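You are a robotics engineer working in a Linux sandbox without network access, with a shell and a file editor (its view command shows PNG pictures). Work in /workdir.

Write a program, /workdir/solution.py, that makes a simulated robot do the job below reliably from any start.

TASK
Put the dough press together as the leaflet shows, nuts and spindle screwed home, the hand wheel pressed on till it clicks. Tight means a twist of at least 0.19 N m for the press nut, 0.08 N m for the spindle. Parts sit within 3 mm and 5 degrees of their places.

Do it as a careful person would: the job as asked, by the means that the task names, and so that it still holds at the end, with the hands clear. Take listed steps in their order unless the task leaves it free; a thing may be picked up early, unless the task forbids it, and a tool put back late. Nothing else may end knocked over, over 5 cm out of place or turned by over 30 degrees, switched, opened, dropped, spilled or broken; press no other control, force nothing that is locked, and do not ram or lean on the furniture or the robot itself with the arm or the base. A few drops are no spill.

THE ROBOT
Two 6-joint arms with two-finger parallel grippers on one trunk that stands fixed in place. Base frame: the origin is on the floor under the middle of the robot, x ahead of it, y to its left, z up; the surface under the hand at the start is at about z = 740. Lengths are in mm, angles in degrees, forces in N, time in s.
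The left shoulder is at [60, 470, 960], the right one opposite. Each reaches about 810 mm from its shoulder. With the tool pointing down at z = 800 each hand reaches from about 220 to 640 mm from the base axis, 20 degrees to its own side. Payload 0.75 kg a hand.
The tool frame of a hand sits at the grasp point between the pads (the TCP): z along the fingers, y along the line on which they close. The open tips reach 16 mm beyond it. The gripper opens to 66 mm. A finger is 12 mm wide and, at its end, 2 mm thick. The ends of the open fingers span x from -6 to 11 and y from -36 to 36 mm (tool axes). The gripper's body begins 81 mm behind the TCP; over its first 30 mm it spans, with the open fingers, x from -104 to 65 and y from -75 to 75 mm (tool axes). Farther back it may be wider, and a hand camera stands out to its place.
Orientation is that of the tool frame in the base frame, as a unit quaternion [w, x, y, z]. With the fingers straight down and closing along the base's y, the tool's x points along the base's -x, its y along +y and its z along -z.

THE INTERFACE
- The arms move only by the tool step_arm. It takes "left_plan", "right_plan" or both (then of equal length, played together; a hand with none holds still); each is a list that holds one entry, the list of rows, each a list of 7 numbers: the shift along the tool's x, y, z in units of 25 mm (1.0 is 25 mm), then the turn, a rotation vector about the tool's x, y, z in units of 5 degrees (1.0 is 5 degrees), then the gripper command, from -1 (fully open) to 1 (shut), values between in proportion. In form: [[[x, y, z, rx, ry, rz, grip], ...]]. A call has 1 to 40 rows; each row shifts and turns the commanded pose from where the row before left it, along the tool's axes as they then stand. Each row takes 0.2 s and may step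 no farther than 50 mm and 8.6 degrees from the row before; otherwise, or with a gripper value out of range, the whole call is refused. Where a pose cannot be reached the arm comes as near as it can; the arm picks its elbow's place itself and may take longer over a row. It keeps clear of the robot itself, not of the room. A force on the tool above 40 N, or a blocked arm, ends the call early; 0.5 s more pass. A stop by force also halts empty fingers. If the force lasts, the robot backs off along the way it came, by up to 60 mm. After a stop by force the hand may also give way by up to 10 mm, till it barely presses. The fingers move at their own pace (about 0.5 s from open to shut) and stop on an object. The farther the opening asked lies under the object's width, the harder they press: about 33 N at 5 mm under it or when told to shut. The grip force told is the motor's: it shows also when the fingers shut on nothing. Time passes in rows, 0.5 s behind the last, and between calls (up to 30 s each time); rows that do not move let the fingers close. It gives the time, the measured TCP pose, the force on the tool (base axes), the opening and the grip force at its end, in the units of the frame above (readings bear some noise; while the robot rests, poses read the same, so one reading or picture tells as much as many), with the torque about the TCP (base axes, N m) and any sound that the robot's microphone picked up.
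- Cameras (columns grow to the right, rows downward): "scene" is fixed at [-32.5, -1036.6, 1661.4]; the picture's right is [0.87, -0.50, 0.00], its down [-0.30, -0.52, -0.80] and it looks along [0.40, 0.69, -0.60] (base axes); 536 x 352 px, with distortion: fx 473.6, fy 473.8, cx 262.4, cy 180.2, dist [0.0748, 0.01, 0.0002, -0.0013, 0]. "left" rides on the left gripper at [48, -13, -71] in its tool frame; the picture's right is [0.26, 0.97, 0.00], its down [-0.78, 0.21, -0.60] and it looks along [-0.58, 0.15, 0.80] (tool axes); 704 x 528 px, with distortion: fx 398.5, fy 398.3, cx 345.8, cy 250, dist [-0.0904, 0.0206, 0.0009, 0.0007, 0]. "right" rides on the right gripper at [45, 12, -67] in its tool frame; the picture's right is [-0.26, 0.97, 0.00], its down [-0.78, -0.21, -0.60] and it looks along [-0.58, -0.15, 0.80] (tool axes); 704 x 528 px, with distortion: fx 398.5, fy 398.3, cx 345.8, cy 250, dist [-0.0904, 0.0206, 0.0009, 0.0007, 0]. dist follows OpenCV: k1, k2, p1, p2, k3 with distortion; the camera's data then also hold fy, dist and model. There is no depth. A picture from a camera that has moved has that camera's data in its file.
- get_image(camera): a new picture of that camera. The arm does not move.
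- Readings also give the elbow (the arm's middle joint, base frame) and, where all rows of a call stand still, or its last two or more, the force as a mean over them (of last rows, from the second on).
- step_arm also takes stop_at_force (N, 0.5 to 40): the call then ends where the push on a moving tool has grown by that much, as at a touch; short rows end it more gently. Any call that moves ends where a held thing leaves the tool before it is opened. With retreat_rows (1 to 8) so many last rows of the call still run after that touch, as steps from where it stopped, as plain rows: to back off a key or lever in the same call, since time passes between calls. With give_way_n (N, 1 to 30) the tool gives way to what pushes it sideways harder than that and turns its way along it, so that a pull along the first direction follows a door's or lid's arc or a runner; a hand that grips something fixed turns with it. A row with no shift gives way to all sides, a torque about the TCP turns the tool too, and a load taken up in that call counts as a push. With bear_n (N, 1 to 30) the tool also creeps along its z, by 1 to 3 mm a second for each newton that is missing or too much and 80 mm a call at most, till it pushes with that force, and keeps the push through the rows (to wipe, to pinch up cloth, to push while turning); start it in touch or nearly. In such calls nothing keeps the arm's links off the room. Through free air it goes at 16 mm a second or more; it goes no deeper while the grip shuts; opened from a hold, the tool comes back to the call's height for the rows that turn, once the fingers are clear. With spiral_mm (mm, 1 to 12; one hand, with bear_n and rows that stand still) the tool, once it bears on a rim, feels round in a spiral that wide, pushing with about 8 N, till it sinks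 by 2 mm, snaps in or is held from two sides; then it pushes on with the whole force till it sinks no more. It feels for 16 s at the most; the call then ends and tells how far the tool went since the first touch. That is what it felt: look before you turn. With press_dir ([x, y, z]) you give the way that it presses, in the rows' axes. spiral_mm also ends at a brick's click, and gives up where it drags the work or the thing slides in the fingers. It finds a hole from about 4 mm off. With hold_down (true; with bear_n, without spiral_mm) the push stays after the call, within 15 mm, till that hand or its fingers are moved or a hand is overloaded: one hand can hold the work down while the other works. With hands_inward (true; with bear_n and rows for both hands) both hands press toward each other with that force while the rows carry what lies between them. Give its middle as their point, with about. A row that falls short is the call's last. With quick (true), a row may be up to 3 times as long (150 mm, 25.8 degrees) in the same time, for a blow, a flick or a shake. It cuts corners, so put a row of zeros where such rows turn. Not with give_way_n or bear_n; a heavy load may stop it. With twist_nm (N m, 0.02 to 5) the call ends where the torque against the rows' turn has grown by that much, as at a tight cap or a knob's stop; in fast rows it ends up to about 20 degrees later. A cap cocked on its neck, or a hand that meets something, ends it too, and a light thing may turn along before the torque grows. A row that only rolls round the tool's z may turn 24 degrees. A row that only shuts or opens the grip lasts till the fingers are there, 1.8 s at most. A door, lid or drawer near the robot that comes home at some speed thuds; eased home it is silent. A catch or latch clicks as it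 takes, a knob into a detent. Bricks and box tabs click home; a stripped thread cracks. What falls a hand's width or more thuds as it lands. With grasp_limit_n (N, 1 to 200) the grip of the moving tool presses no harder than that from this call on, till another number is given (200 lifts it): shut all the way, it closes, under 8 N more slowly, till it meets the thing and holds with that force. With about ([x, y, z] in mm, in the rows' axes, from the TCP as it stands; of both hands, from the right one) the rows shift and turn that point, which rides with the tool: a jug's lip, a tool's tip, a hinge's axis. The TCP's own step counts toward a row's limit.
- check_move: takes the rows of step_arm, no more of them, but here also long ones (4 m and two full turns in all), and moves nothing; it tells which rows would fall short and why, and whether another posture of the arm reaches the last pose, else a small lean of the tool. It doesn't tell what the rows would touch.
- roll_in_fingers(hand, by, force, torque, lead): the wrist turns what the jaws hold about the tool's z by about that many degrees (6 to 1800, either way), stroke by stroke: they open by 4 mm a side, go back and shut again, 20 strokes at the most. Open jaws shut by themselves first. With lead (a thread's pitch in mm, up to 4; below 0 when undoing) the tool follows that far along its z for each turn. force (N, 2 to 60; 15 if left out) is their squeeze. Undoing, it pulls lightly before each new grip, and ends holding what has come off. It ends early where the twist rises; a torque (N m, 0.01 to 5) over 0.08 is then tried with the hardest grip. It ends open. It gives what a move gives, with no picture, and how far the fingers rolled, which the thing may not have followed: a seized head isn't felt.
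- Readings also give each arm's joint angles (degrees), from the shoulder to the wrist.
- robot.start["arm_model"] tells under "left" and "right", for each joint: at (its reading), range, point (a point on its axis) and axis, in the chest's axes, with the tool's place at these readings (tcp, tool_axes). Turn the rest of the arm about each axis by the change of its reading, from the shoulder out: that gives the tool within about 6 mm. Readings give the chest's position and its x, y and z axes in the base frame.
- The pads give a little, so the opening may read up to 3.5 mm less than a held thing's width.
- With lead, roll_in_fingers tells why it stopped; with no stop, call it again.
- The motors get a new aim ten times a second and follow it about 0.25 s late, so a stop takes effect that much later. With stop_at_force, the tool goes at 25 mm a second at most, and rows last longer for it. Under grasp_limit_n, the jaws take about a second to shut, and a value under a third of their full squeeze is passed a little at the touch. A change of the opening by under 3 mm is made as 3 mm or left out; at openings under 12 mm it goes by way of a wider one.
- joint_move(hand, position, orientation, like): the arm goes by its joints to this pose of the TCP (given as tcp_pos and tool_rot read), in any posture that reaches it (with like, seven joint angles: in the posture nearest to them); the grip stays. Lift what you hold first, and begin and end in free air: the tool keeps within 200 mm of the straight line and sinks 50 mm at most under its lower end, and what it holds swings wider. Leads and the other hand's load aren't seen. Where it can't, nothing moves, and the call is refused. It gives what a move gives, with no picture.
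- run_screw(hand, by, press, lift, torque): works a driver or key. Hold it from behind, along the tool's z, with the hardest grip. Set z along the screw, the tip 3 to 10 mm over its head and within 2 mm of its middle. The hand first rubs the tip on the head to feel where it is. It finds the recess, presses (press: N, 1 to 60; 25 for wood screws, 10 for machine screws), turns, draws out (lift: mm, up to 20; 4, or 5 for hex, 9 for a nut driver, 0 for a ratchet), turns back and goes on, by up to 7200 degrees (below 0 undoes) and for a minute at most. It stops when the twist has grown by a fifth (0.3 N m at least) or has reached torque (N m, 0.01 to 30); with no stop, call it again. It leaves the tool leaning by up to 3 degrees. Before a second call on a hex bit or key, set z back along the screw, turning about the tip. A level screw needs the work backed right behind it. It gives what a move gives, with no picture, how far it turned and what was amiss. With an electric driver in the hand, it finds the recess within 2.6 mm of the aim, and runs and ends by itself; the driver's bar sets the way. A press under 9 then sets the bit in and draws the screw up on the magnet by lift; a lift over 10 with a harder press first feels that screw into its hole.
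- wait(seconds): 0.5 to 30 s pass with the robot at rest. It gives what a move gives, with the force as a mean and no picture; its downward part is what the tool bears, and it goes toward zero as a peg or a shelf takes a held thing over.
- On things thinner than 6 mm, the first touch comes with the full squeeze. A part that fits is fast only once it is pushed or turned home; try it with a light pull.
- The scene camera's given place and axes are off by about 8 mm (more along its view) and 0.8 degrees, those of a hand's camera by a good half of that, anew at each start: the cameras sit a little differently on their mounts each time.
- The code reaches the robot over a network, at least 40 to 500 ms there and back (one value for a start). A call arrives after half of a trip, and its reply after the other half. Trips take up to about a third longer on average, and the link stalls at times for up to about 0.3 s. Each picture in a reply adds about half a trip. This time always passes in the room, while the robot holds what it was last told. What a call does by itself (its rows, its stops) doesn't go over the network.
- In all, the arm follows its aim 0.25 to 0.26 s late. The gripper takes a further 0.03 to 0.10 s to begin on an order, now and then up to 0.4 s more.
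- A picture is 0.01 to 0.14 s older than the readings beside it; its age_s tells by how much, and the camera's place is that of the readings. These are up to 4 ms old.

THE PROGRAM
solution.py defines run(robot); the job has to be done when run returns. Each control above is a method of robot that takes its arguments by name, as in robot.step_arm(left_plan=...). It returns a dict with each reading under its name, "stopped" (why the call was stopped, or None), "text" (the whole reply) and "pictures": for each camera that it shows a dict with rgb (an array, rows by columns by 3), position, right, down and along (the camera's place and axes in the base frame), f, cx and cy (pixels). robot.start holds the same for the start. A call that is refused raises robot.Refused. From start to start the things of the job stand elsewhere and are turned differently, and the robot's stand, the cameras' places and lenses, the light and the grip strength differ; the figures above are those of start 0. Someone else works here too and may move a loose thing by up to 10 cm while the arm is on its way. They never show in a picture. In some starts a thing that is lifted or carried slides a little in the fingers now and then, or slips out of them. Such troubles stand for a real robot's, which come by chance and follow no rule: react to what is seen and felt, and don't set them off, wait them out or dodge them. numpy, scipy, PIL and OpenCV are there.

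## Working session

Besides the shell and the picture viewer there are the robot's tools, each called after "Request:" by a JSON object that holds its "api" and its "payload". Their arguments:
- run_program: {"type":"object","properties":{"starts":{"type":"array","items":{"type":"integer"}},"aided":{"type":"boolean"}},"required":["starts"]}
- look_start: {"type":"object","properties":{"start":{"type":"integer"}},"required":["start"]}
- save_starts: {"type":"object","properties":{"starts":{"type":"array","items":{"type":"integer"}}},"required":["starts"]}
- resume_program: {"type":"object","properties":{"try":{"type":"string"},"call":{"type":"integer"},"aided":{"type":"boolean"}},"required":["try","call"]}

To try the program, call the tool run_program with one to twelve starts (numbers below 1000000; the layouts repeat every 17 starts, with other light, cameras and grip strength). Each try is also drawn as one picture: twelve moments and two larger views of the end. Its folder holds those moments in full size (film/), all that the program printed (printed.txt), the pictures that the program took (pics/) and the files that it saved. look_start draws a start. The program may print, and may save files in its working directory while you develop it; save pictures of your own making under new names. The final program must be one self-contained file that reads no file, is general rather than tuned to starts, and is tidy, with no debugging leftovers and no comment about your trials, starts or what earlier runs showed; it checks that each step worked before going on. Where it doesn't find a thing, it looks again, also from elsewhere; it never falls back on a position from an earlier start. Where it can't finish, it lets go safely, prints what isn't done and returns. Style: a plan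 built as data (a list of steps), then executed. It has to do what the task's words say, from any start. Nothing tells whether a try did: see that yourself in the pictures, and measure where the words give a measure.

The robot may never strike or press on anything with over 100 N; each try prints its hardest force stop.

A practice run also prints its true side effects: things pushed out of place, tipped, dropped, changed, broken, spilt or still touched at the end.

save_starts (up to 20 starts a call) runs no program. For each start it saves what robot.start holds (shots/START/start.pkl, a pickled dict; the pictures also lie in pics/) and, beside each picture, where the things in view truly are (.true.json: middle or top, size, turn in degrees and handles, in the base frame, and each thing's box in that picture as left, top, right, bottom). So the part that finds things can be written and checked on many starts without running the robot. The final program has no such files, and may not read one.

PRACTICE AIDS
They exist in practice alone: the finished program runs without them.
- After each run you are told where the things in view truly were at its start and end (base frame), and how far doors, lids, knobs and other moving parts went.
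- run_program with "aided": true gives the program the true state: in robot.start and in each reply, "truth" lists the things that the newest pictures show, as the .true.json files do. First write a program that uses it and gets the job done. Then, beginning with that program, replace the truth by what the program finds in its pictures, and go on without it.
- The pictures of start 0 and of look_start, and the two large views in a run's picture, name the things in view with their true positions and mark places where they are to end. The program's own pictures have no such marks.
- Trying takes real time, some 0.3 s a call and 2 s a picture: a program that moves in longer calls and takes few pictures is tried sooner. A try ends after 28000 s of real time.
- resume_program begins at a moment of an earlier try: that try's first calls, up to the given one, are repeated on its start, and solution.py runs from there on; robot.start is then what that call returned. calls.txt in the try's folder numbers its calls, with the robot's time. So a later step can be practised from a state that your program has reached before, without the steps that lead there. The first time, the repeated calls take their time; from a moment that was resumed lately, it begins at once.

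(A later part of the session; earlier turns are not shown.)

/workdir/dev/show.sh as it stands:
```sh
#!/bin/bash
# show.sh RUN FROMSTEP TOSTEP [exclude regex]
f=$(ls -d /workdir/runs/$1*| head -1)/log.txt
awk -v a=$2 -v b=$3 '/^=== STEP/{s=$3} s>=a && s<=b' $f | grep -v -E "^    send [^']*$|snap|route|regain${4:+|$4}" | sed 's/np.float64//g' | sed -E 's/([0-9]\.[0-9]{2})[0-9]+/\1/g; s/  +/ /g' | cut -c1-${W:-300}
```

```bash
cd /workdir; for s in 34 35 36 37 38 39; do echo "#### $s"; grep -E "=== STEP|TROUBLE" runs/017_start$s/log.txt | cut -c1-120; done
```

```text
#### 34
=== STEP 0 check the hand cameras t 0.0 cpu 0.52 calls 0
=== STEP 1 look over the left side t 30.6 cpu 2.1 calls 20
=== STEP 2 look over the right side t 64.9 cpu 13.72 calls 40
=== STEP 3 slide the stand within reach t 104.3 cpu 27.71 calls 59
=== STEP 4 lay the noodle die in the cradle t 343.6 cpu 42.6 calls 172
=== STEP 5 lay the ribbon die in its ring t 389.8 cpu 45.28 calls 198
=== STEP 6 set the barrel on the die t 447.1 cpu 48.57 calls 224
=== STEP 7 put the piston in the barrel t 497.4 cpu 51.4 calls 251
=== STEP 8 put the yoke on the studs t 551.9 cpu 54.52 calls 281
=== STEP 9 screw the first nut home t 601.2 cpu 57.37 calls 307
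=== STEP 10 screw the second nut home t 824.4 cpu 65.8 calls 429
TROUBLE the second nut slipped out of the fingers
=== STEP 11 screw the spindle home t 1040.5 cpu 73.99 calls 542
TROUBLE the fingers do not hold the spindle
TROUBLE the spindle is not at its place
TROUBLE no hand can get at the spindle
TROUBLE no hand can get at the spindle
#### 35
=== STEP 0 check the hand cameras t 0.0 cpu 0.57 calls 0
=== STEP 1 look over the left side t 26.9 cpu 2.37 calls 20
=== STEP 2 look over the right side t 56.3 cpu 11.0 calls 40
=== STEP 3 slide the stand within reach t 89.5 cpu 22.07 calls 59
=== STEP 4 lay the noodle die in the cradle t 278.0 cpu 37.0 calls 156
=== STEP 5 lay the ribbon die in its ring t 315.4 cpu 40.07 calls 179
TROUBLE the ribbon die does not go in
=== STEP 6 set the barrel on the die t 464.6 cpu 45.91 calls 249
=== STEP 7 put the piston in the barrel t 504.6 cpu 48.8 calls 274
=== STEP 8 put the yoke on the studs t 549.6 cpu 52.39 calls 301
=== STEP 9 screw the first nut home t 596.5 cpu 55.16 calls 328
=== STEP 10 screw the second nut home t 759.2 cpu 62.63 calls 418
TROUBLE the second nut is not at its place
TROUBLE no hand can get at the second nut
TROUBLE no hand can get at the second nut
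TROUBLE no hand can get at the second nut
#### 36
=== STEP 0 check the hand cameras t 0.0 cpu 0.52 calls 0
=== STEP 1 look over the left side t 33.8 cpu 2.05 calls 20
=== STEP 2 look over the right side t 71.5 cpu 12.08 calls 40
=== STEP 3 slide the stand within reach t 113.8 cpu 33.87 calls 59
=== STEP 4 lay the noodle die in the cradle t 266.8 cpu 42.01 calls 121
=== STEP 5 lay the ribbon die in its ring t 336.1 cpu 44.85 calls 149
=== STEP 6 set the barrel on the die t 398.6 cpu 48.48 calls 182
=== STEP 7 put the piston in the barrel t 446.0 cpu 50.71 calls 206
=== STEP 8 put the yoke on the studs t 496.4 cpu 54.04 calls 230
=== STEP 9 screw the first nut home t 558.0 cpu 57.04 calls 257
=== STEP 10 screw the second nut home t 757.1 cpu 63.5 calls 349
=== STEP 11 screw the spindle home t 948.3 cpu 70.41 calls 436
=== STEP 12 press the hand wheel on t 1137.6 cpu 75.95 calls 512
=== STEP 13 end t 1201.5 cpu 78.56 calls 543
#### 37
=== STEP 0 check the hand cameras t 0.0 cpu 0.58 calls 0
=== STEP 1 look over the left side t 30.1 cpu 2.38 calls 20
=== STEP 2 look over the right side t 61.4 cpu 11.99 calls 40
=== STEP 3 slide the stand within reach t 100.5 cpu 24.11 calls 59
=== STEP 4 lay the noodle die in the cradle t 310.2 cpu 37.64 calls 161
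=== STEP 5 lay the ribbon die in its ring t 361.9 cpu 40.62 calls 190
=== STEP 6 set the barrel on the die t 404.1 cpu 43.32 calls 214
=== STEP 7 put the piston in the barrel t 447.5 cpu 45.8 calls 238
TROUBLE the piston slipped out of the fingers
TROUBLE no hand can get at the piston
TROUBLE no hand can get at the piston
TROUBLE no hand can get at the piston
#### 38
=== STEP 0 check the hand cameras t 0.0 cpu 0.49 calls 0
=== STEP 1 look over the left side t 33.7 cpu 2.22 calls 20
=== STEP 2 look over the right side t 70.5 cpu 11.2 calls 40
=== STEP 3 slide the stand within reach t 111.8 cpu 32.82 calls 59
=== STEP 4 lay the noodle die in the cradle t 268.4 cpu 40.99 calls 123
=== STEP 5 lay the ribbon die in its ring t 335.4 cpu 44.23 calls 148
=== STEP 6 set the barrel on the die t 392.5 cpu 47.12 calls 175
=== STEP 7 put the piston in the barrel t 441.5 cpu 49.91 calls 198
=== STEP 8 put the yoke on the studs t 510.3 cpu 53.61 calls 229
=== STEP 9 screw the first nut home t 566.5 cpu 56.58 calls 254
=== STEP 10 screw the second nut home t 787.5 cpu 65.06 calls 362
TROUBLE the second nut slipped out of the fingers
TROUBLE the second nut is not at its place
TROUBLE the second nut is nowhere to be seen
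TROUBLE the second nut is nowhere to be seen
#### 39
=== STEP 0 check the hand cameras t 0.0 cpu 0.52 calls 0
=== STEP 1 look over the left side t 27.9 cpu 2.03 calls 20
=== STEP 2 look over the right side t 59.2 cpu 12.59 calls 40
=== STEP 3 slide the stand within reach t 96.7 cpu 32.46 calls 59
=== STEP 4 lay the noodle die in the cradle t 451.0 cpu 57.15 calls 235
=== STEP 5 lay the ribbon die in its ring t 496.3 cpu 60.22 calls 262
=== STEP 6 set the barrel on the die t 556.6 cpu 63.28 calls 288
=== STEP 7 put the piston in the barrel t 604.3 cpu 65.88 calls 317
=== STEP 8 put the yoke on the studs t 650.5 cpu 69.33 calls 343
=== STEP 9 screw the first nut home t 700.7 cpu 72.37 calls 371
=== STEP 10 screw the second nut home t 876.6 cpu 79.65 calls 463
TROUBLE the second nut slipped out of the fingers
=== STEP 11 screw the spindle home t 1076.0 cpu 87.2 calls 563
TROUBLE the spindle is not at its place
TROUBLE no hand can get at the spindle
TROUBLE no hand can get at the spindle
TROUBLE no hand can get at the spindle
```

```bash
cd /workdir; W=240 dev/show.sh 017_start35 10 10 "stand right|stand left|creep" | head -70
```

```text
=== STEP 10 screw the second nut home t 759.2 cpu 62.63 calls 418
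 fetch second nut 18.72 ('right', 25.4, (0.0), array([13., 36., 97., 0., 47., -2.]))
 loose second nut (0.80, (0.89), (1.69), 66.95) [-0.95 -3.71 2.5 0.02 0.03 -0. ]
 loose second nut (0.75, (0.89), (1.64), 73.52) [-0.01 -0.04 0.51 -0.01 0.09 0. ]
 closed second nut 24.6 33.4 [ 0.28 0.57 2.18 0.16 0.43 -0.03]
 held second nut 0.74 62.26 [-0.19 -0.23 0.36 0.03 0.1 -0.01]
 best turn 9.33 315
 held second nut 0.67 62.21 [-0.19 -0.12 0.08 -0.33 0.7 -0. ]
 truth [('ribbon die', [-0.7, -42.1, 22.0]), ('noodle die', [-1.4, 30.2, 63.0]), ('press barrel', [-1.4, 30.2, 95.0]), ('piston', [-1.4, 30.2, 103.0]), ('yoke', [0.5, 29.1, 152.0]), ('press nut', [-50.5, 30.5, 205.0]), ('press nut', [49.9, 
 held second nut 0.66 65.19 [-0.3 -0.12 0.2 -0.37 0.59 -0. ]
 truth [('ribbon die', [-0.7, -42.1, 22.0]), ('noodle die', [-1.4, 30.2, 63.0]), ('press barrel', [-1.4, 30.2, 95.0]), ('piston', [-1.4, 30.2, 103.0]), ('yoke', [0.5, 29.1, 152.0]), ('press nut', [-49.5, 30.4, 188.0]), ('press nut', [49.9, 
 sunk 12.2 [ 1.65 -0.27 11.93 -0.28 0. 0.32] [-0.7, -0.3, 11.7]
 sunk 12.2 [ 5.12 0.66 8.08 0.06 -1.19 0.14] [5.2, 9.1, 16.1]
 sunk 12.2 [ 3.32 1.06 3.17 0.13 -1.33 -0.03] [6.0, 11.4, 15.3]
 send 8 808.9 lag [-1.24 -0.68 0.37 -0.64 1.11 -7.83] ['stopped in row 8 (right hand): the torque grew by the amount asked; the commanded pose is now the measured one']
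 stroke 3.15 False twist 0.01 rolled 152.17 lag [0. 0. 0. 0. 0. 0.] 24.1 ['stopped in row 8 (right hand): the torque grew by the amount asked; the commanded pose is now the measured one']
 send 3 810.2 lag [0. 0. 0. 0. 0. 0.] ['heard: thud']
 watch second nut (0.17, (0.0), (0.17), 37.50) [ 1.02 1.24 4.98 -0.5 0.38 0. ] z 161.93 tcp [-61.15 23.58 168.83]
 truth [('ribbon die', [-0.7, -42.1, 22.0]), ('noodle die', [-1.4, 30.2, 63.0]), ('press barrel', [-1.4, 30.2, 95.0]), ('piston', [-1.4, 30.2, 103.0]), ('yoke', [0.5, 29.1, 152.0]), ('press nut', [49.9, 30.8, 161.0])] believed held None sta
 watch second nut (0.16, (0.01), (0.17), 63.04) [-0.28 -0.29 0.37 0.02 -0.11 -0. ] z 157.32 tcp [-88.29 68.51 277.79]
 truth [('ribbon die', [-0.7, -42.1, 22.0]), ('noodle die', [-1.4, 30.2, 63.0]), ('press barrel', [-1.4, 30.2, 95.0]), ('piston', [-1.4, 30.2, 103.0]), ('yoke', [0.5, 29.1, 152.0]), ('press nut', [49.9, 30.8, 161.0])] believed held None sta
 watch second nut (0.15, (0.0), (0.15), 58.38) [ 0.47 0.5 -1.87 -0.09 0.16 0. ] z 155.08 tcp [-47.19 91.52 318.26]
 truth [('ribbon die', [-0.7, -42.1, 22.0]), ('noodle die', [-1.4, 30.2, 63.0]), ('press barrel', [-1.4, 30.2, 95.0]), ('piston', [-1.4, 30.2, 103.0]), ('yoke', [0.5, 29.1, 152.0]), ('press nut', [49.9, 30.8, 161.0])] believed held None sta
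 watch second nut (0.24, (0.01), (0.25), 56.84) [ 0.61 0.63 3.24 -0.01 0.22 0. ] z 160.19 tcp [-149.34 47.47 295.08]
 truth [('ribbon die', [-0.7, -42.1, 22.0]), ('noodle die', [-1.4, 30.2, 63.0]), ('press barrel', [-1.4, 30.2, 95.0]), ('piston', [-1.4, 30.2, 103.0]), ('yoke', [0.5, 29.1, 152.0]), ('press nut', [49.9, 30.8, 161.0])] believed held None sta
TROUBLE the second nut is not at its place
 find second nut [([366.0, 60.0, 742.0], 0.0, 0.0, 0.0, 0.0), ([398.0, 72.0, 742.0], 0.0, 0.0, 0.0, 0.0), ([354.0, 44.0, 751.0], 0.0, 0.0, 0.0, 0.0)]
 find second nut [([395.0, 57.0, 755.0], 0.42, 0.0, 0.42, 5.89), ([352.0, 67.0, 754.0], 0.0, 0.0, 0.0, 0.0), ([283.0, -30.0, 764.0], 0.0, 0.0, 0.0, 0.0)]
 find second nut [([274.0, -32.0, 751.0], 0.0, 0.0, 0.0, 0.0)]
 find second nut [([264.0, -26.0, 764.0], 0.0, 0.0, 0.0, 0.0)]
 find second nut [([408.0, -277.0, 755.0], 0.62, 0.88, 1.5, 38.84), ([412.0, -285.0, 742.0], 0.44, 0.62, 1.06, 43.72)]
 fetch second nut -100.0 None
TROUBLE no hand can get at the second nut
 fetch second nut -100.0 None
TROUBLE no hand can get at the second nut
 fetch second nut -100.0 None
TROUBLE no hand can get at the second nut
```

```bash
cd /workdir; for s in 34 35 36 37 38 39; do echo "#### $s"; W=900 dev/show.sh 017_start$s 9 10 "stand right|stand left|centre|tighten|watch|stroke|send" | sed -E "s/\('(ribbon die|noodle die|press barrel|piston)', \[[^]]*\]\),? ?//g" | awk '/=== STEP/{n=0} /TROUBLE/{n=0} {n++; if (n<24 && !(/truth/ && /None/)) print}' | cut -c1-220; done
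```

```text
#### 34
=== STEP 9 screw the first nut home t 601.2 cpu 57.37 calls 307
 fetch first nut 18.71 ('right', 25.4, (0.0), array([ 35., 19., 132., 0., 29., 5.]))
 loose first nut (0.79, (0.95), (1.74), 66.41) [-0.71 0.06 0.01 0.01 0.05 -0. ]
 loose first nut (0.72, (0.95), (1.67), 72.67) [-0.16 -0.31 0.92 0.01 0.06 -0. ]
 creep 9.76 [-1.35 -1.92 -7.15]
 creep 3 [ 0.45 -1.38 -8.71]
 creep 0.5 [ 1.1 -0.86 -3.74]
 creep 0.5 [ 0.38 0.35 -0.55]
 closed first nut 24.8 34.0 [ 0.4 0.09 -0.85 -0.05 -0.66 -0.32]
 held first nut 0.61 66.8 [-0.1 -0.21 0.28 -0.03 0.27 -0.01]
 best turn 9.34 60
 held first nut 0.71 64.81 [-0.15 0.03 0.01 -0. 0.43 -0. ]
 truth [('yoke', [1.0, 30.9, 152.0]), ('press nut', [52.1, 30.8, 204.0])] believed held [ 51.41 30.9 204.95] stand [322.0, -34.0, 823.0] -23.0
 held first nut 0.71 62.8 [-0.23 0.03 0.18 -0.04 0.29 -0. ]
 truth [('yoke', [1.0, 30.9, 152.0]), ('press nut', [49.9, 30.9, 182.0])] believed held [ 49.24 30.37 182.61] stand [322.0, -34.0, 823.0] -23.0
 creep 7 [ 0.85 -0.18 -2.11]
 creep 4 [ 1.66 -0.22 -3.87]
 creep 2.5 [ 1.41 -0.44 -4.06]
 creep 2.5 [ 1.58 0.04 -1.44]
 creep 2.5 [ 0.66 -0.31 -1.43]
 creep 2.5 [-0.14 -0.02 -1.63]
 sunk 12.2 [ 0.94 -0.49 13.04 0.02 -0.66 0.38] [3.1, 5.4, 8.4]
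 sunk 12.2 [ 2.92 -0.51 12.58 0.32 -1.53 0.37] [7.1, 9.2, 14.8]
=== STEP 10 screw the second nut home t 824.4 cpu 65.8 calls 429
 fetch second nut 18.77 ('right', 25.4, (0.0), array([ 15., 30., 110., -0., 40., -0.]))
 loose second nut (0.75, (0.89), (1.64), 66.42) [-1.71 0.31 4.36 0.01 0.06 -0.01]
 loose second nut (0.67, (0.89), (1.57), 72.51) [-0.27 -0.52 1.32 0.03 0.05 -0. ]
 creep 9.75 [ 0.4 -1.2 -7.07]
 creep 3 [ 0.69 -0.6 -8.01]
 creep 0.5 [ 0.84 -0.48 -3.94]
 creep 0.5 [ 0.63 0.53 -0.55]
 closed second nut 24.5 33.0 [ 1.12 -0.63 -0.67 -0.27 -0.14 0.33]
 held second nut 0.7 59.92 [-0.38 -0.23 0.52 0.06 -0.23 -0.01]
 best turn 9.37 75
TROUBLE the second nut slipped out of the fingers
 find second nut [([434.0, -366.0, 742.0], 0.83, 0.89, 1.71, 52.05)]
 fetch second nut 18.77 ('right', 25.4, (0.0), array([ 16., 29., 111., -0., 40., 1.]))
 loose second nut (0.83, (0.91), (1.74), 65.78) [-0.85 -0.71 3.47 0.02 0.05 -0. ]
 loose second nut (0.74, (0.89), (1.64), 71.44) [ 0.16 -0.37 1.18 -0. 0.04 -0. ]
 creep 9.75 [ 0.1 0.14 -7.17]
 creep 3 [ 0.8 0.06 -7.78]
 creep 0.5 [ 0.66 0.08 -4.21]
 creep 0.5 [ 0.53 0.01 -0.51]
 closed second nut 24.5 32.6 [ 0.11 0.11 -0.81 -0.03 -0.2 -0.13]
 held second nut 0.73 60.86 [ 0.13 -0.11 0.08 -0.14 -0.11 -0. ]
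 best turn 9.36 75
 held second nut 0.66 61.77 [-0.03 -0.02 -0.2 -0.25 0.68 0. ]
 truth [('yoke', [0.1, 30.5, 152.0]), ('press nut', [-53.6, 31.6, 207.0]), ('press nut', [49.3, 29.6, 161.0])] believed held [-54.19 32.17 206.12] stand [323.0, -34.0, 823.0] -23.0
 held second nut 0.7 62.72 [ 0.2 -0.01 -0.27 -0.04 -0.12 -0. ]
 truth [('yoke', [0.1, 30.5, 152.0]), ('press nut', [-48.4, 29.4, 185.0]), ('press nut', [49.3, 29.6, 161.0])] believed held [-48.89 30.48 183.93] stand [323.0, -34.0, 823.0] -23.0
 creep 7 [-1.13 0.37 -3.44]
 creep 4 [-0.67 -0.42 -4.98]
 creep 2.5 [-0.77 0.18 -3.18]
 creep 2.5 [-0.77 0.38 -0.48]
 creep 2.5 [-0.37 0.78 0.13]
 creep 2.5 [-0.17 0.68 0.03]
 sunk 12.2 [ 1.33 0.43 11.45 0.03 -0.5 0.18] [6.8, 14.4, 6.5]
#### 35
=== STEP 9 screw the first nut home t 596.5 cpu 55.16 calls 328
 fetch first nut 18.72 ('right', 25.4, (0.0), array([ 35., 19., 132., -0., 29., 5.]))
 loose first nut (0.81, (0.92), (1.74), 67.28) [-0.25 -0.98 -0.24 0.03 0.04 -0. ]
 loose first nut (0.75, (0.93), (1.69), 73.67) [-0.03 0.29 0.74 -0.02 0.08 0. ]
 creep 9.75 [-1.56 -0.97 -7.99]
 creep 3 [ 0.56 0.49 -7.96]
 creep 0.5 [ 0.92 0.83 -3.24]
 creep 0.5 [ 1.73 1.73 -0.62]
 creep 0.5 [ 1.63 1.43 -0.12]
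 creep 0.5 [1.73 1.73 0.69]
 closed first nut 24.8 32.8 [-1.37 -0.38 0.68 -0.05 -0.26 0.64]
 held first nut 0.66 61.33 [-0.09 0.24 -0.03 -0.48 0.1 0.01]
 best turn 9.37 60
 held first nut 0.75 61.25 [-0.01 -0.06 -0.13 0.35 -0.05 0. ]
 truth [('yoke', [1.5, 29.0, 152.0]), ('press nut', [54.6, 27.3, 207.0])] believed held [ 53.32 28.73 208.02] stand [308.0, -31.0, 823.0] 95.0
 held first nut 0.74 61.24 [ 0. -0.06 -0.03 -0.12 -0.03 -0. ]
 truth [('yoke', [1.5, 29.0, 152.0]), ('press nut', [50.8, 29.7, 184.0])] believed held [ 49.91 30.71 184.2 ] stand [308.0, -31.0, 823.0] 95.0
 creep 7 [ 0.09 0.1 -3.7 ]
 creep 4 [ 1.05 0.74 -4.64]
 creep 2.5 [ 0.06 -0.56 -6.02]
 creep 2.5 [ 0.06 0.34 -0.42]
 sunk 12.2 [ 0.01 -0.58 12.82 -1.05 -0.28 0.22] [6.5, 13.8, 12.1]
 sunk 12.2 [-0.07 -2.19 12.22 -2.04 -0.33 0.27] [5.8, 11.7, 16.0]
=== STEP 10 screw the second nut home t 759.2 cpu 62.63 calls 418
 fetch second nut 18.72 ('right', 25.4, (0.0), array([13., 36., 97., 0., 47., -2.]))
 loose second nut (0.80, (0.89), (1.69), 66.95) [-0.95 -3.71 2.5 0.02 0.03 -0. ]
 loose second nut (0.75, (0.89), (1.64), 73.52) [-0.01 -0.04 0.51 -0.01 0.09 0. ]
 creep 9.75 [ 0.33 -0.68 -7.2 ]
 creep 3 [ 0.94 0.4 -7.74]
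 creep 0.5 [ 0.33 1.23 -4.95]
 creep 0.5 [1.22 1.44 0.37]
 creep 0.5 [1.63 1.63 1.18]
 creep 0.5 [1.93 0.93 2.98]
 closed second nut 24.6 33.4 [ 0.28 0.57 2.18 0.16 0.43 -0.03]
 held second nut 0.74 62.26 [-0.19 -0.23 0.36 0.03 0.1 -0.01]
 best turn 9.33 315
 held second nut 0.67 62.21 [-0.19 -0.12 0.08 -0.33 0.7 -0. ]
 truth [('yoke', [0.5, 29.1, 152.0]), ('press nut', [-50.5, 30.5, 205.0]), ('press nut', [49.9, 30.8, 161.0])] believed held [-51.05 31.74 204.39] stand [308.0, -30.0, 823.0] 95.0
 held second nut 0.66 65.19 [-0.3 -0.12 0.2 -0.37 0.59 -0. ]
 truth [('yoke', [0.5, 29.1, 152.0]), ('press nut', [-49.5, 30.4, 188.0]), ('press nut', [49.9, 30.8, 161.0])] believed held [-49.73 31.1 187.93] stand [308.0, -30.0, 823.0] 95.0
 creep 7 [ 0.49 -0.36 -7.43]
 creep 4 [ 1.29 0.42 -3.21]
 creep 2.5 [ 0.15 0.91 -3.1 ]
 creep 2.5 [-0.33 0.23 -0.51]
 sunk 12.2 [ 1.65 -0.27 11.93 -0.28 0. 0.32] [-0.7, -0.3, 11.7]
 sunk 12.2 [ 5.12 0.66 8.08 0.06 -1.19 0.14] [5.2, 9.1, 16.1]
TROUBLE the second nut is not at its place
 find second nut [([366.0, 60.0, 742.0], 0.0, 0.0, 0.0, 0.0), ([398.0, 72.0, 742.0], 0.0, 0.0, 0.0, 0.0), ([354.0, 44.0, 751.0], 0.0, 0.0, 0.0, 0.0)]
 find second nut [([395.0, 57.0, 755.0], 0.42, 0.0, 0.42, 5.89), ([352.0, 67.0, 754.0], 0.0, 0.0, 0.0, 0.0), ([283.0, -30.0, 764.0], 0.0, 0.0, 0.0, 0.0)]
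 find second nut [([274.0, -32.0, 751.0], 0.0, 0.0, 0.0, 0.0)]
 find second nut [([264.0, -26.0, 764.0], 0.0, 0.0, 0.0, 0.0)]
 find second nut [([408.0, -277.0, 755.0], 0.62, 0.88, 1.5, 38.84), ([412.0, -285.0, 742.0], 0.44, 0.62, 1.06, 43.72)]
 fetch second nut -100.0 None
TROUBLE no hand can get at the second nut
 fetch second nut -100.0 None
TROUBLE no hand can get at the second nut
 fetch second nut -100.0 None
TROUBLE no hand can get at the second nut
#### 36
=== STEP 9 screw the first nut home t 558.0 cpu 57.04 calls 257
 fetch first nut 18.76 ('right', 25.4, (0.0), array([ 28., 34., 102., 0., 44., -2.]))
 loose first nut (0.82, (0.90), (1.72), 66.62) [ 0.77 -1.17 2.05 -0.02 0.01 0. ]
 loose first nut (0.75, (0.91), (1.66), 72.59) [-0.05 -0.09 1.14 -0.06 -0.04 0. ]
 creep 9.75 [ 0.29 -0.48 -6.25]
 creep 3 [ 1.14 -0.33 -8.53]
 creep 0.5 [ 1.56 0.07 -3.27]
 creep 0.5 [2.57 0.47 1.68]
 creep 0.5 [ 1.38 -0.15 1.47]
 creep 0.5 [ 0.48 -0.45 1.07]
 closed first nut 24.8 32.9 [-0.2 0.51 1.4 -0.13 0.75 -0.5 ]
 held first nut 0.8 60.98 [ 0.42 0.26 0.4 -0.1 0.28 0. ]
 best turn 9.36 270
 held first nut 0.7 58.89 [-0.62 -0.36 -0.97 -0.37 0.55 0. ]
 truth [('yoke', [0.4, 29.4, 152.0]), ('press nut', [50.9, 31.0, 202.0])] believed held [ 50.3 32.34 203.43] stand [329.0, -9.0, 823.0] 126.0
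 held first nut 0.74 58.82 [ 0.04 -0.02 -0.16 -0.19 0.15 0. ]
 truth [('yoke', [0.4, 29.4, 152.0]), ('press nut', [51.7, 30.4, 189.0])] believed held [ 51.1 30.94 190.24] stand [329.0, -9.0, 823.0] 126.0
 creep 7 [ 0.97 -0.75 -9.74]
 creep 4 [ 0.31 -0.39 -4.32]
 creep 2.5 [0.93 0.98 0.2 ]
 creep 2.5 [0.91 1.01 0.4 ]
 creep 2.5 [0.73 0.21 1.3 ]
 creep 2.5 [0.53 0.01 1.3 ]
=== STEP 10 screw the second nut home t 757.1 cpu 63.5 calls 349
 fetch second nut 18.73 ('right', 25.4, (0.0), array([ 17., 31., 107., 0., 42., 2.]))
 loose second nut (0.84, (0.89), (1.73), 66.44) [ 1.01 -0.66 2.84 -0.01 0. -0. ]
 loose second nut (0.77, (0.88), (1.66), 72.53) [-0.21 -0.01 0.51 0.05 -0. 0. ]
 creep 9.75 [ 0.09 -0.29 -6.67]
 creep 3 [ 0.4 0.3 -8.21]
 creep 0.5 [ 0.31 0.68 -4.49]
 creep 0.5 [0.91 0.86 0.55]
 closed second nut 24.1 32.9 [ 1.2 -0.57 0.15 0.14 0.37 -0.02]
 held second nut 0.74 57.64 [-0.02 -0.01 0.21 -0.07 0.04 -0. ]
 best turn 9.35 270
 held second nut 0.71 57.75 [ 0.02 -0.01 0.14 0.13 -0.69 -0. ]
 truth [('yoke', [0.9, 29.4, 152.0]), ('press nut', [50.1, 29.9, 161.0]), ('press nut', [-47.7, 29.7, 204.0])] believed held [-48.45 31.05 204.19] stand [328.0, -9.0, 823.0] 127.0
 held second nut 0.73 57.79 [ 0.02 -0.04 0.05 -0.02 -0.15 -0. ]
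 truth [('yoke', [0.9, 29.4, 152.0]), ('press nut', [50.1, 29.9, 161.0]), ('press nut', [-48.5, 30.3, 186.0])] believed held [-49.72 31.75 186.15] stand [328.0, -9.0, 823.0] 127.0
 creep 7 [ 1.23 0.31 -5.65]
 creep 4 [ 0.59 -0.56 -3.79]
 creep 2.5 [ 0.36 -0.78 -2.3 ]
 creep 2.5 [0.27 0.44 0.81]
 creep 2.5 [0.3 0.67 1.23]
 creep 2.5 [0.12 0.92 2.34]
 sunk 12.2 [ 0.35 -0.82 7.15 -0.06 0.3 -0.23] [-0.4, -0.9, 5.1]
#### 37
#### 38
=== STEP 9 screw the first nut home t 566.5 cpu 56.58 calls 254
 fetch first nut 18.71 ('right', 25.4, (0.0), array([ 39., 31., 108., -0., 41., -6.]))
 loose first nut (0.83, (0.95), (1.78), 65.72) [ 1.4 -1.54 -1.46 -0.02 0.09 -0.02]
 loose first nut (0.73, (0.94), (1.68), 72.12) [-0.03 -0.04 0.81 0.02 0.09 -0. ]
 creep 9.75 [-0.55 -0.75 -6.61]
 creep 3 [-0.02 0.39 -8.26]
 creep 0.5 [-0.38 -0.38 -3.86]
 creep 0.5 [-0.17 -0.2 -1.55]
 creep 0.5 [1.03 0.5 1.07]
 closed first nut 24.3 25.4 [ 1.37 0.51 0.78 -0.26 -0. 0.18]
 held first nut 0.61 57.16 [-0.12 -0.33 -0.24 -0.21 0.45 -0.02]
 best turn 9.36 315
 held first nut 0.71 58.01 [-0.34 -0.28 -0.55 -0.75 0.83 0. ]
 truth [('yoke', [0.7, 30.4, 152.0]), ('press nut', [49.5, 33.1, 204.0])] believed held [ 48.71 33.22 204.27] stand [313.0, -49.0, 823.0] 64.0
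 held first nut 0.73 57.97 [-0.1 -0.07 -0.01 -0.22 0.38 -0. ]
 truth [('yoke', [0.7, 30.4, 152.0]), ('press nut', [49.1, 31.7, 183.0])] believed held [ 48.12 31.64 183.27] stand [313.0, -49.0, 823.0] 64.0
 creep 7 [ 2. 1.39 -2.76]
 creep 4 [ 1.32 1.19 -7.31]
 creep 2.5 [-0.8 -0.96 -9.06]
 creep 2.5 [-0.71 -0.49 -1.35]
 creep 2.5 [-0.11 0.56 0.35]
 creep 2.5 [-0.11 0.56 0.35]
 sunk 12.2 [ 1.45 0.71 12.49 0.65 -0.64 -0.13] [6.7, 11.2, 10.6]
=== STEP 10 screw the second nut home t 787.5 cpu 65.06 calls 362
 fetch second nut 18.76 ('right', 25.4, (0.0), array([32., 44., 80., -0., 55., 2.]))
 loose second nut (0.77, (0.90), (1.68), 66.22) [ 1.6 0.62 0.77 -0.01 0.01 -0. ]
 loose second nut (0.71, (0.90), (1.62), 72.21) [-0.36 -0.34 1.71 -0.01 0.04 -0. ]
 creep 9.75 [-1.2 -0.23 -6.46]
 creep 3 [-0.35 0.64 -8.28]
 creep 0.5 [-0.55 0.91 -3.78]
 creep 0.5 [ 0.06 0.7 -1.47]
 closed second nut 24.6 24.6 [ 0.54 -0.62 -1.56 -0.25 -0.31 0.47]
TROUBLE the second nut slipped out of the fingers
 find second nut [([481.0, -213.0, 742.0], 0.76, 0.73, 1.49, 30.47)]
 fetch second nut 18.77 ('right', 25.4, (0.0), array([31., 44., 82., -0., 55., 1.]))
 loose second nut (0.74, (0.90), (1.65), 65.97) [-0.06 -0.23 1. -0. 0.06 0.01]
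 loose second nut (0.71, (0.89), (1.60), 72.62) [-0.4 -0.46 1.92 -0.02 0.05 0. ]
 creep 9.75 [-1.31 -0.22 -4.15]
 creep 3 [-0.79 -0.53 -9.59]
 creep 0.5 [-0.28 -0.48 -4.19]
 creep 0.5 [0.81 0.31 0.43]
 closed second nut 24.6 25.3 [ 1.03 0.24 0.43 0.01 -0.27 -0.37]
 held second nut 0.73 59.31 [-0.44 -0.44 0.3 0.12 -0.06 -0.02]
 best turn 9.37 330
 held second nut 0.67 58.41 [-0.03 -0.01 0.18 0.18 -0.32 0. ]
 truth [('yoke', [0.7, 30.4, 152.0]), ('press nut', [49.9, 29.9, 161.0]), ('press nut', [-48.0, 32.2, 206.0])] believed held [-49.21 31.9 205.91] stand [313.0, -49.0, 823.0] 64.0
 held second nut 0.69 58.46 [-0.05 0.05 0.18 0.16 -0.2 0. ]
 truth [('yoke', [0.7, 30.4, 152.0]), ('press nut', [49.9, 29.9, 161.0]), ('press nut', [-48.4, 33.1, 187.0])] believed held [-49.45 32.07 187.15] stand [313.0, -49.0, 823.0] 64.0
 creep 7 [ 1.11 -1.46 -6.64]
 creep 4 [ 1.06 -0.05 -4.73]
 creep 2.5 [ 1.16 -0.06 -3.33]
 creep 2.5 [ 0.47 -0.57 -0.33]
 creep 2.5 [ 0.27 -0.27 0.17]
 sunk 12.2 [ 2.4 1.03 11.87 0.64 -1.06 0.36] [3.1, 5.6, 15.5]
 sunk 12.2 [ 4.56 2.45 9.13 1.19 -2. 0.38] [1.1, 4.7, 17.4]
TROUBLE the second nut is not at its place
 find second nut [([354.0, 40.0, 742.0], 0.0, 0.0, 0.0, 0.0), ([362.0, 56.0, 742.0], 0.0, 0.0, 0.0, 0.0), ([290.0, -28.0, 751.0], 0.0, 0.0, 0.0, 0.0)]
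 find second nut [([375.0, 58.0, 754.0], 0.0, 0.0, 0.0, 0.0), ([360.0, 48.0, 755.0], 0.0, 0.0, 0.0, 0.0), ([340.0, 35.0, 754.0], 0.0, 0.0, 0.0, 0.0)]
 find second nut [([290.0, -40.0, 751.0], 0.0, 0.0, 0.0, 0.0)]
 find second nut [([275.0, -37.0, 764.0], 0.0, 0.0, 0.0, 0.0)]
 find second nut [([341.0, -650.0, 755.0], 0.37, 0.45, 0.81, 30.82), ([393.0, -652.0, 754.0], 0.31, 0.51, 0.74, 36.01), ([361.0, -638.0, 754.0], 0.37, 0.45, 0.72, 45.15)]
 find second nut [([290.0, -28.0, 751.0], 0.0, 0.0, 0.0, 0.0), ([287.0, -43.0, 765.0], 0.0, 0.0, 0.0, 0.0), ([305.0, -38.0, 764.0], 0.0, 0.0, 0.0, 0.0)]
 find second nut [([360.0, -635.0, 741.0], 0.38, 0.51, 0.85, 22.08), ([361.0, -622.0, 755.0], 0.41, 0.44, 0.83, 22.45), ([295.0, -625.0, 755.0], 0.4, 0.41, 0.81, 27.09)]
 find second nut []
 find second nut [([335.0, 161.0, 743.0], 0.0, 0.0, 0.0, 0.0), ([350.0, 136.0, 742.0], 0.0, 0.0, 0.0, 0.0), ([350.0, 152.0, 742.0], 0.0, 0.0, 0.0, 0.0)]
 find second nut [([498.0, 513.0, 755.0], 0.4, 0.35, 0.73, 34.3), ([504.0, 523.0, 742.0], 0.23, 0.28, 0.46, 36.35)]
 find second nut [([495.0, 527.0, 754.0], 0.27, 0.57, 0.74, 29.28), ([504.0, 535.0, 742.0], 0.24, 0.5, 0.65, 25.58), ([516.0, 519.0, 756.0], 0.4, 0.26, 0.61, 39.28)]
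 find second nut [([506.0, 517.0, 755.0], 0.43, 0.41, 0.82, 36.64), ([514.0, 526.0, 741.0], 0.32, 0.31, 0.59, 32.44), ([529.0, 521.0, 742.0], 0.35, 0.23, 0.53, 31.9)]
 find second nut []
 find second nut [([361.0, -117.0, 764.0], 0.37, 0.62, 0.92, 12.95), ([326.0, -100.0, 751.0], 0.0, 0.0, 0.0, 0.0), ([326.0, -116.0, 751.0], 0.0, 0.0, 0.0, 0.0)]
TROUBLE the second nut is nowhere to be seen
 find second nut [([430.0, 8.0, 742.0], 0.0, 0.0, 0.0, 0.0), ([438.0, -8.0, 742.0], 0.0, 0.0, 0.0, 0.0), ([278.0, -36.0, 751.0], 0.0, 0.0, 0.0, 0.0)]
 find second nut [([428.0, 7.0, 754.0], 0.0, 0.0, 0.0, 0.0), ([275.0, -20.0, 764.0], 0.0, 0.0, 0.0, 0.0), ([267.0, -36.0, 764.0], 0.0, 0.0, 0.0, 0.0)]
 find second nut [([331.0, -43.0, 751.0], 0.37, 0.24, 0.42, 7.59), ([330.0, -28.0, 751.0], 0.0, 0.25, 0.2, 0.0), ([302.0, -36.0, 751.0], 0.0, 0.0, 0.0, 0.0)]
 find second nut [([326.0, -37.0, 764.0], 0.42, 0.4, 0.74, 7.38), ([309.0, -39.0, 765.0], 0.0, 0.0, 0.0, 0.0), ([312.0, -63.0, 765.0], 0.0, 0.0, -0.25, 0.0)]
 find second nut [([331.0, -646.0, 755.0], 0.34, 0.5, 0.83, 31.34), ([393.0, -651.0, 754.0], 0.31, 0.51, 0.74, 34.98), ([336.0, -639.0, 741.0], 0.36, 0.43, 0.68, 36.73)]
 find second nut [([294.0, -28.0, 751.0], 0.0, 0.0, 0.0, 0.0), ([287.0, -43.0, 765.0], 0.0, 0.0, 0.0, 0.0), ([305.0, -38.0, 764.0], 0.0, 0.0, 0.0, 0.0)]
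 find second nut [([362.0, -621.0, 755.0], 0.41, 0.5, 0.9, 28.11), ([360.0, -635.0, 741.0], 0.39, 0.52, 0.84, 25.6), ([295.0, -625.0, 755.0], 0.41, 0.43, 0.83, 28.82)]
 find second nut []
 find second nut [([348.0, 139.0, 754.0], 0.0, 0.13, 0.13, 0.0), ([334.0, 160.0, 742.0], 0.0, 0.0, 0.0, 0.0), ([350.0, 140.0, 742.0], 0.0, 0.0, 0.0, 0.0)]
 find second nut [([498.0, 514.0, 755.0], 0.41, 0.33, 0.72, 34.69), ([505.0, 520.0, 741.0], 0.32, 0.24, 0.52, 36.1), ([519.0, 503.0, 755.0], 0.31, 0.21, 0.5, 30.49)]
 find second nut [([498.0, 528.0, 756.0], 0.3, 0.51, 0.68, 22.12), ([514.0, 521.0, 756.0], 0.32, 0.33, 0.56, 34.77), ([506.0, 538.0, 743.0], 0.17, 0.45, 0.56, 17.6)]
 find second nut [([506.0, 517.0, 755.0], 0.43, 0.39, 0.8, 36.41), ([514.0, 527.0, 742.0], 0.34, 0.32, 0.62, 32.38), ([282.0, -60.0, 751.0], 0.0, 0.0, 0.0, 0.0)]
 find second nut []
 find second nut [([348.0, -110.0, 764.0], 0.34, 0.19, 0.52, 8.72), ([330.0, -116.0, 751.0], 0.0, 0.0, 0.0, 0.0), ([326.0, -100.0, 751.0], 0.0, 0.0, 0.0, 0.0)]
TROUBLE the second nut is nowhere to be seen
#### 39
=== STEP 9 screw the first nut home t 700.7 cpu 72.37 calls 371
 fetch first nut 18.72 ('right', 25.4, (0.0), array([ 16., 27., 115., -0., 37., 1.]))
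 loose first nut (0.71, (0.89), (1.60), 67.42) [0.93 0.1 1.78 0.01 0.05 0.01]
 loose first nut (0.72, (0.89), (1.61), 74.20) [-0.01 -0.01 0.74 -0.05 0.04 0. ]
 creep 9.75 [ 0.33 0.6 -6.84]
 creep 3 [-0.21 0.44 -7.96]
 creep 0.5 [-0.32 0.35 -4.84]
 creep 0.5 [ 0.02 0.5 -0.45]
 closed first nut 24.3 32.1 [ 0.2 -0.08 -0.76 -0.26 -0.24 0.12]
 held first nut 0.72 61.91 [-0.62 -0.19 0.12 -0.15 0.22 0. ]
 best turn 9.31 300
 held first nut 0.67 62.86 [ 0. -0.06 -0.18 -0.02 0.22 0. ]
 truth [('yoke', [0.8, 30.1, 152.0]), ('press nut', [51.1, 28.3, 203.0])] believed held [ 49.69 29.97 203.44] stand [360.0, -21.0, 823.0] 113.0
 held first nut 0.71 61.84 [-0.07 0.04 0.05 -0.07 0.23 -0. ]
 truth [('yoke', [0.8, 30.1, 152.0]), ('press nut', [52.0, 27.9, 186.0])] believed held [ 50.91 29.29 186.39] stand [360.0, -21.0, 823.0] 113.0
 creep 7 [-0.83 -1.37 -5.88]
 creep 4 [1.04 1.42 2.03]
 creep 2.5 [1.04 1.42 0.53]
 creep 2.5 [ 0.17 -0.12 -3.06]
 creep 2.5 [-0.02 -0.68 -2.64]
 creep 2.5 [-0.01 -0.47 0.16]
 sunk 12.2 [ 0.92 0.47 12.45 0.29 -0.49 0.43] [4.4, 7.1, 11.1]
 sunk 12.2 [ 2.26 0.71 11.26 0.37 -1.35 0.61] [5.4, 9.6, 16.2]
=== STEP 10 screw the second nut home t 876.6 cpu 79.65 calls 463
 fetch second nut 18.78 ('right', 25.4, (0.0), array([ 46., 26., 118., -0., 36., 1.]))
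 loose second nut (0.78, (0.95), (1.74), 67.14) [ 0.99 0.34 -1.37 0.01 0.08 0. ]
 loose second nut (0.65, (0.94), (1.60), 75.20) [ 0.12 -0.16 -0.08 -0.01 0.03 0. ]
 creep 9.75 [-1.01 -0.04 -7.95]
 creep 3 [-0.22 0.18 -8.57]
 creep 0.5 [-0.03 -0.09 -3.97]
 creep 0.5 [-0.14 -0.04 -1.26]
 closed second nut 24.4 32.0 [-0.04 0.22 -1.41 -0.2 -0.15 -0.3 ]
TROUBLE the second nut slipped out of the fingers
 find second nut [([315.0, -209.0, 742.0], 0.81, 0.93, 1.73, 36.46)]
 fetch second nut 18.78 ('right', 25.4, (0.0), array([ 46., 26., 117., -0., 37., 1.]))
 loose second nut (0.75, (0.95), (1.71), 67.55) [ 0.09 -0.05 -1.97 0.04 0.05 0.01]
 loose second nut (0.65, (0.94), (1.60), 75.24) [-0.49 -0.22 0.61 0.08 0.03 -0. ]
 creep 9.75 [ 0.4 0.74 -6.06]
 creep 3 [ 0.95 1.11 -7.9 ]
 creep 0.5 [ 1.71 1.62 -3.38]
 creep 0.5 [ 1.58 1.32 -0.05]
 creep 0.5 [-0.5 -0.87 -0.36]
 closed second nut 24.3 31.8 [-1.53 0.26 -0.76 -0.2 0.63 0.13]
 held second nut 0.65 63.44 [-0.2 -0.31 0.06 0.5 -0.38 0.01]
 best turn 9.34 255
 held second nut 0.66 66.41 [-0.01 -0.13 0.05 -0.17 0.18 0.02]
 truth [('yoke', [0.4, 29.2, 152.0]), ('press nut', [-46.2, 29.4, 201.0]), ('press nut', [49.7, 30.0, 161.0])] believed held [-46.96 30.48 202.02] stand [358.0, -20.0, 823.0] 113.0
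 held second nut 0.65 66.4 [ 0.01 -0. -0.04 -0.11 0.04 -0. ]
 truth [('yoke', [0.4, 29.2, 152.0]), ('press nut', [-48.8, 28.3, 186.0]), ('press nut', [49.7, 30.0, 161.0])] believed held [-49.62 29.92 186.62] stand [358.0, -20.0, 823.0] 113.0
 creep 7 [-0.34 -0.83 -6.12]
 creep 4 [ 0.97 0.97 -3.57]
 creep 2.5 [ 0.42 0.26 -2.26]
 creep 2.5 [ 0.04 -0.14 -0.66]
 sunk 12.2 [ 2.33 1.42 11.51 0.41 -0.41 -0.29] [4.6, 7.4, 14.0]
 sunk 12.2 [ 3.08 2.2 10.36 1.16 -1.1 -0.2 ] [5.6, 7.4, 17.1]
```

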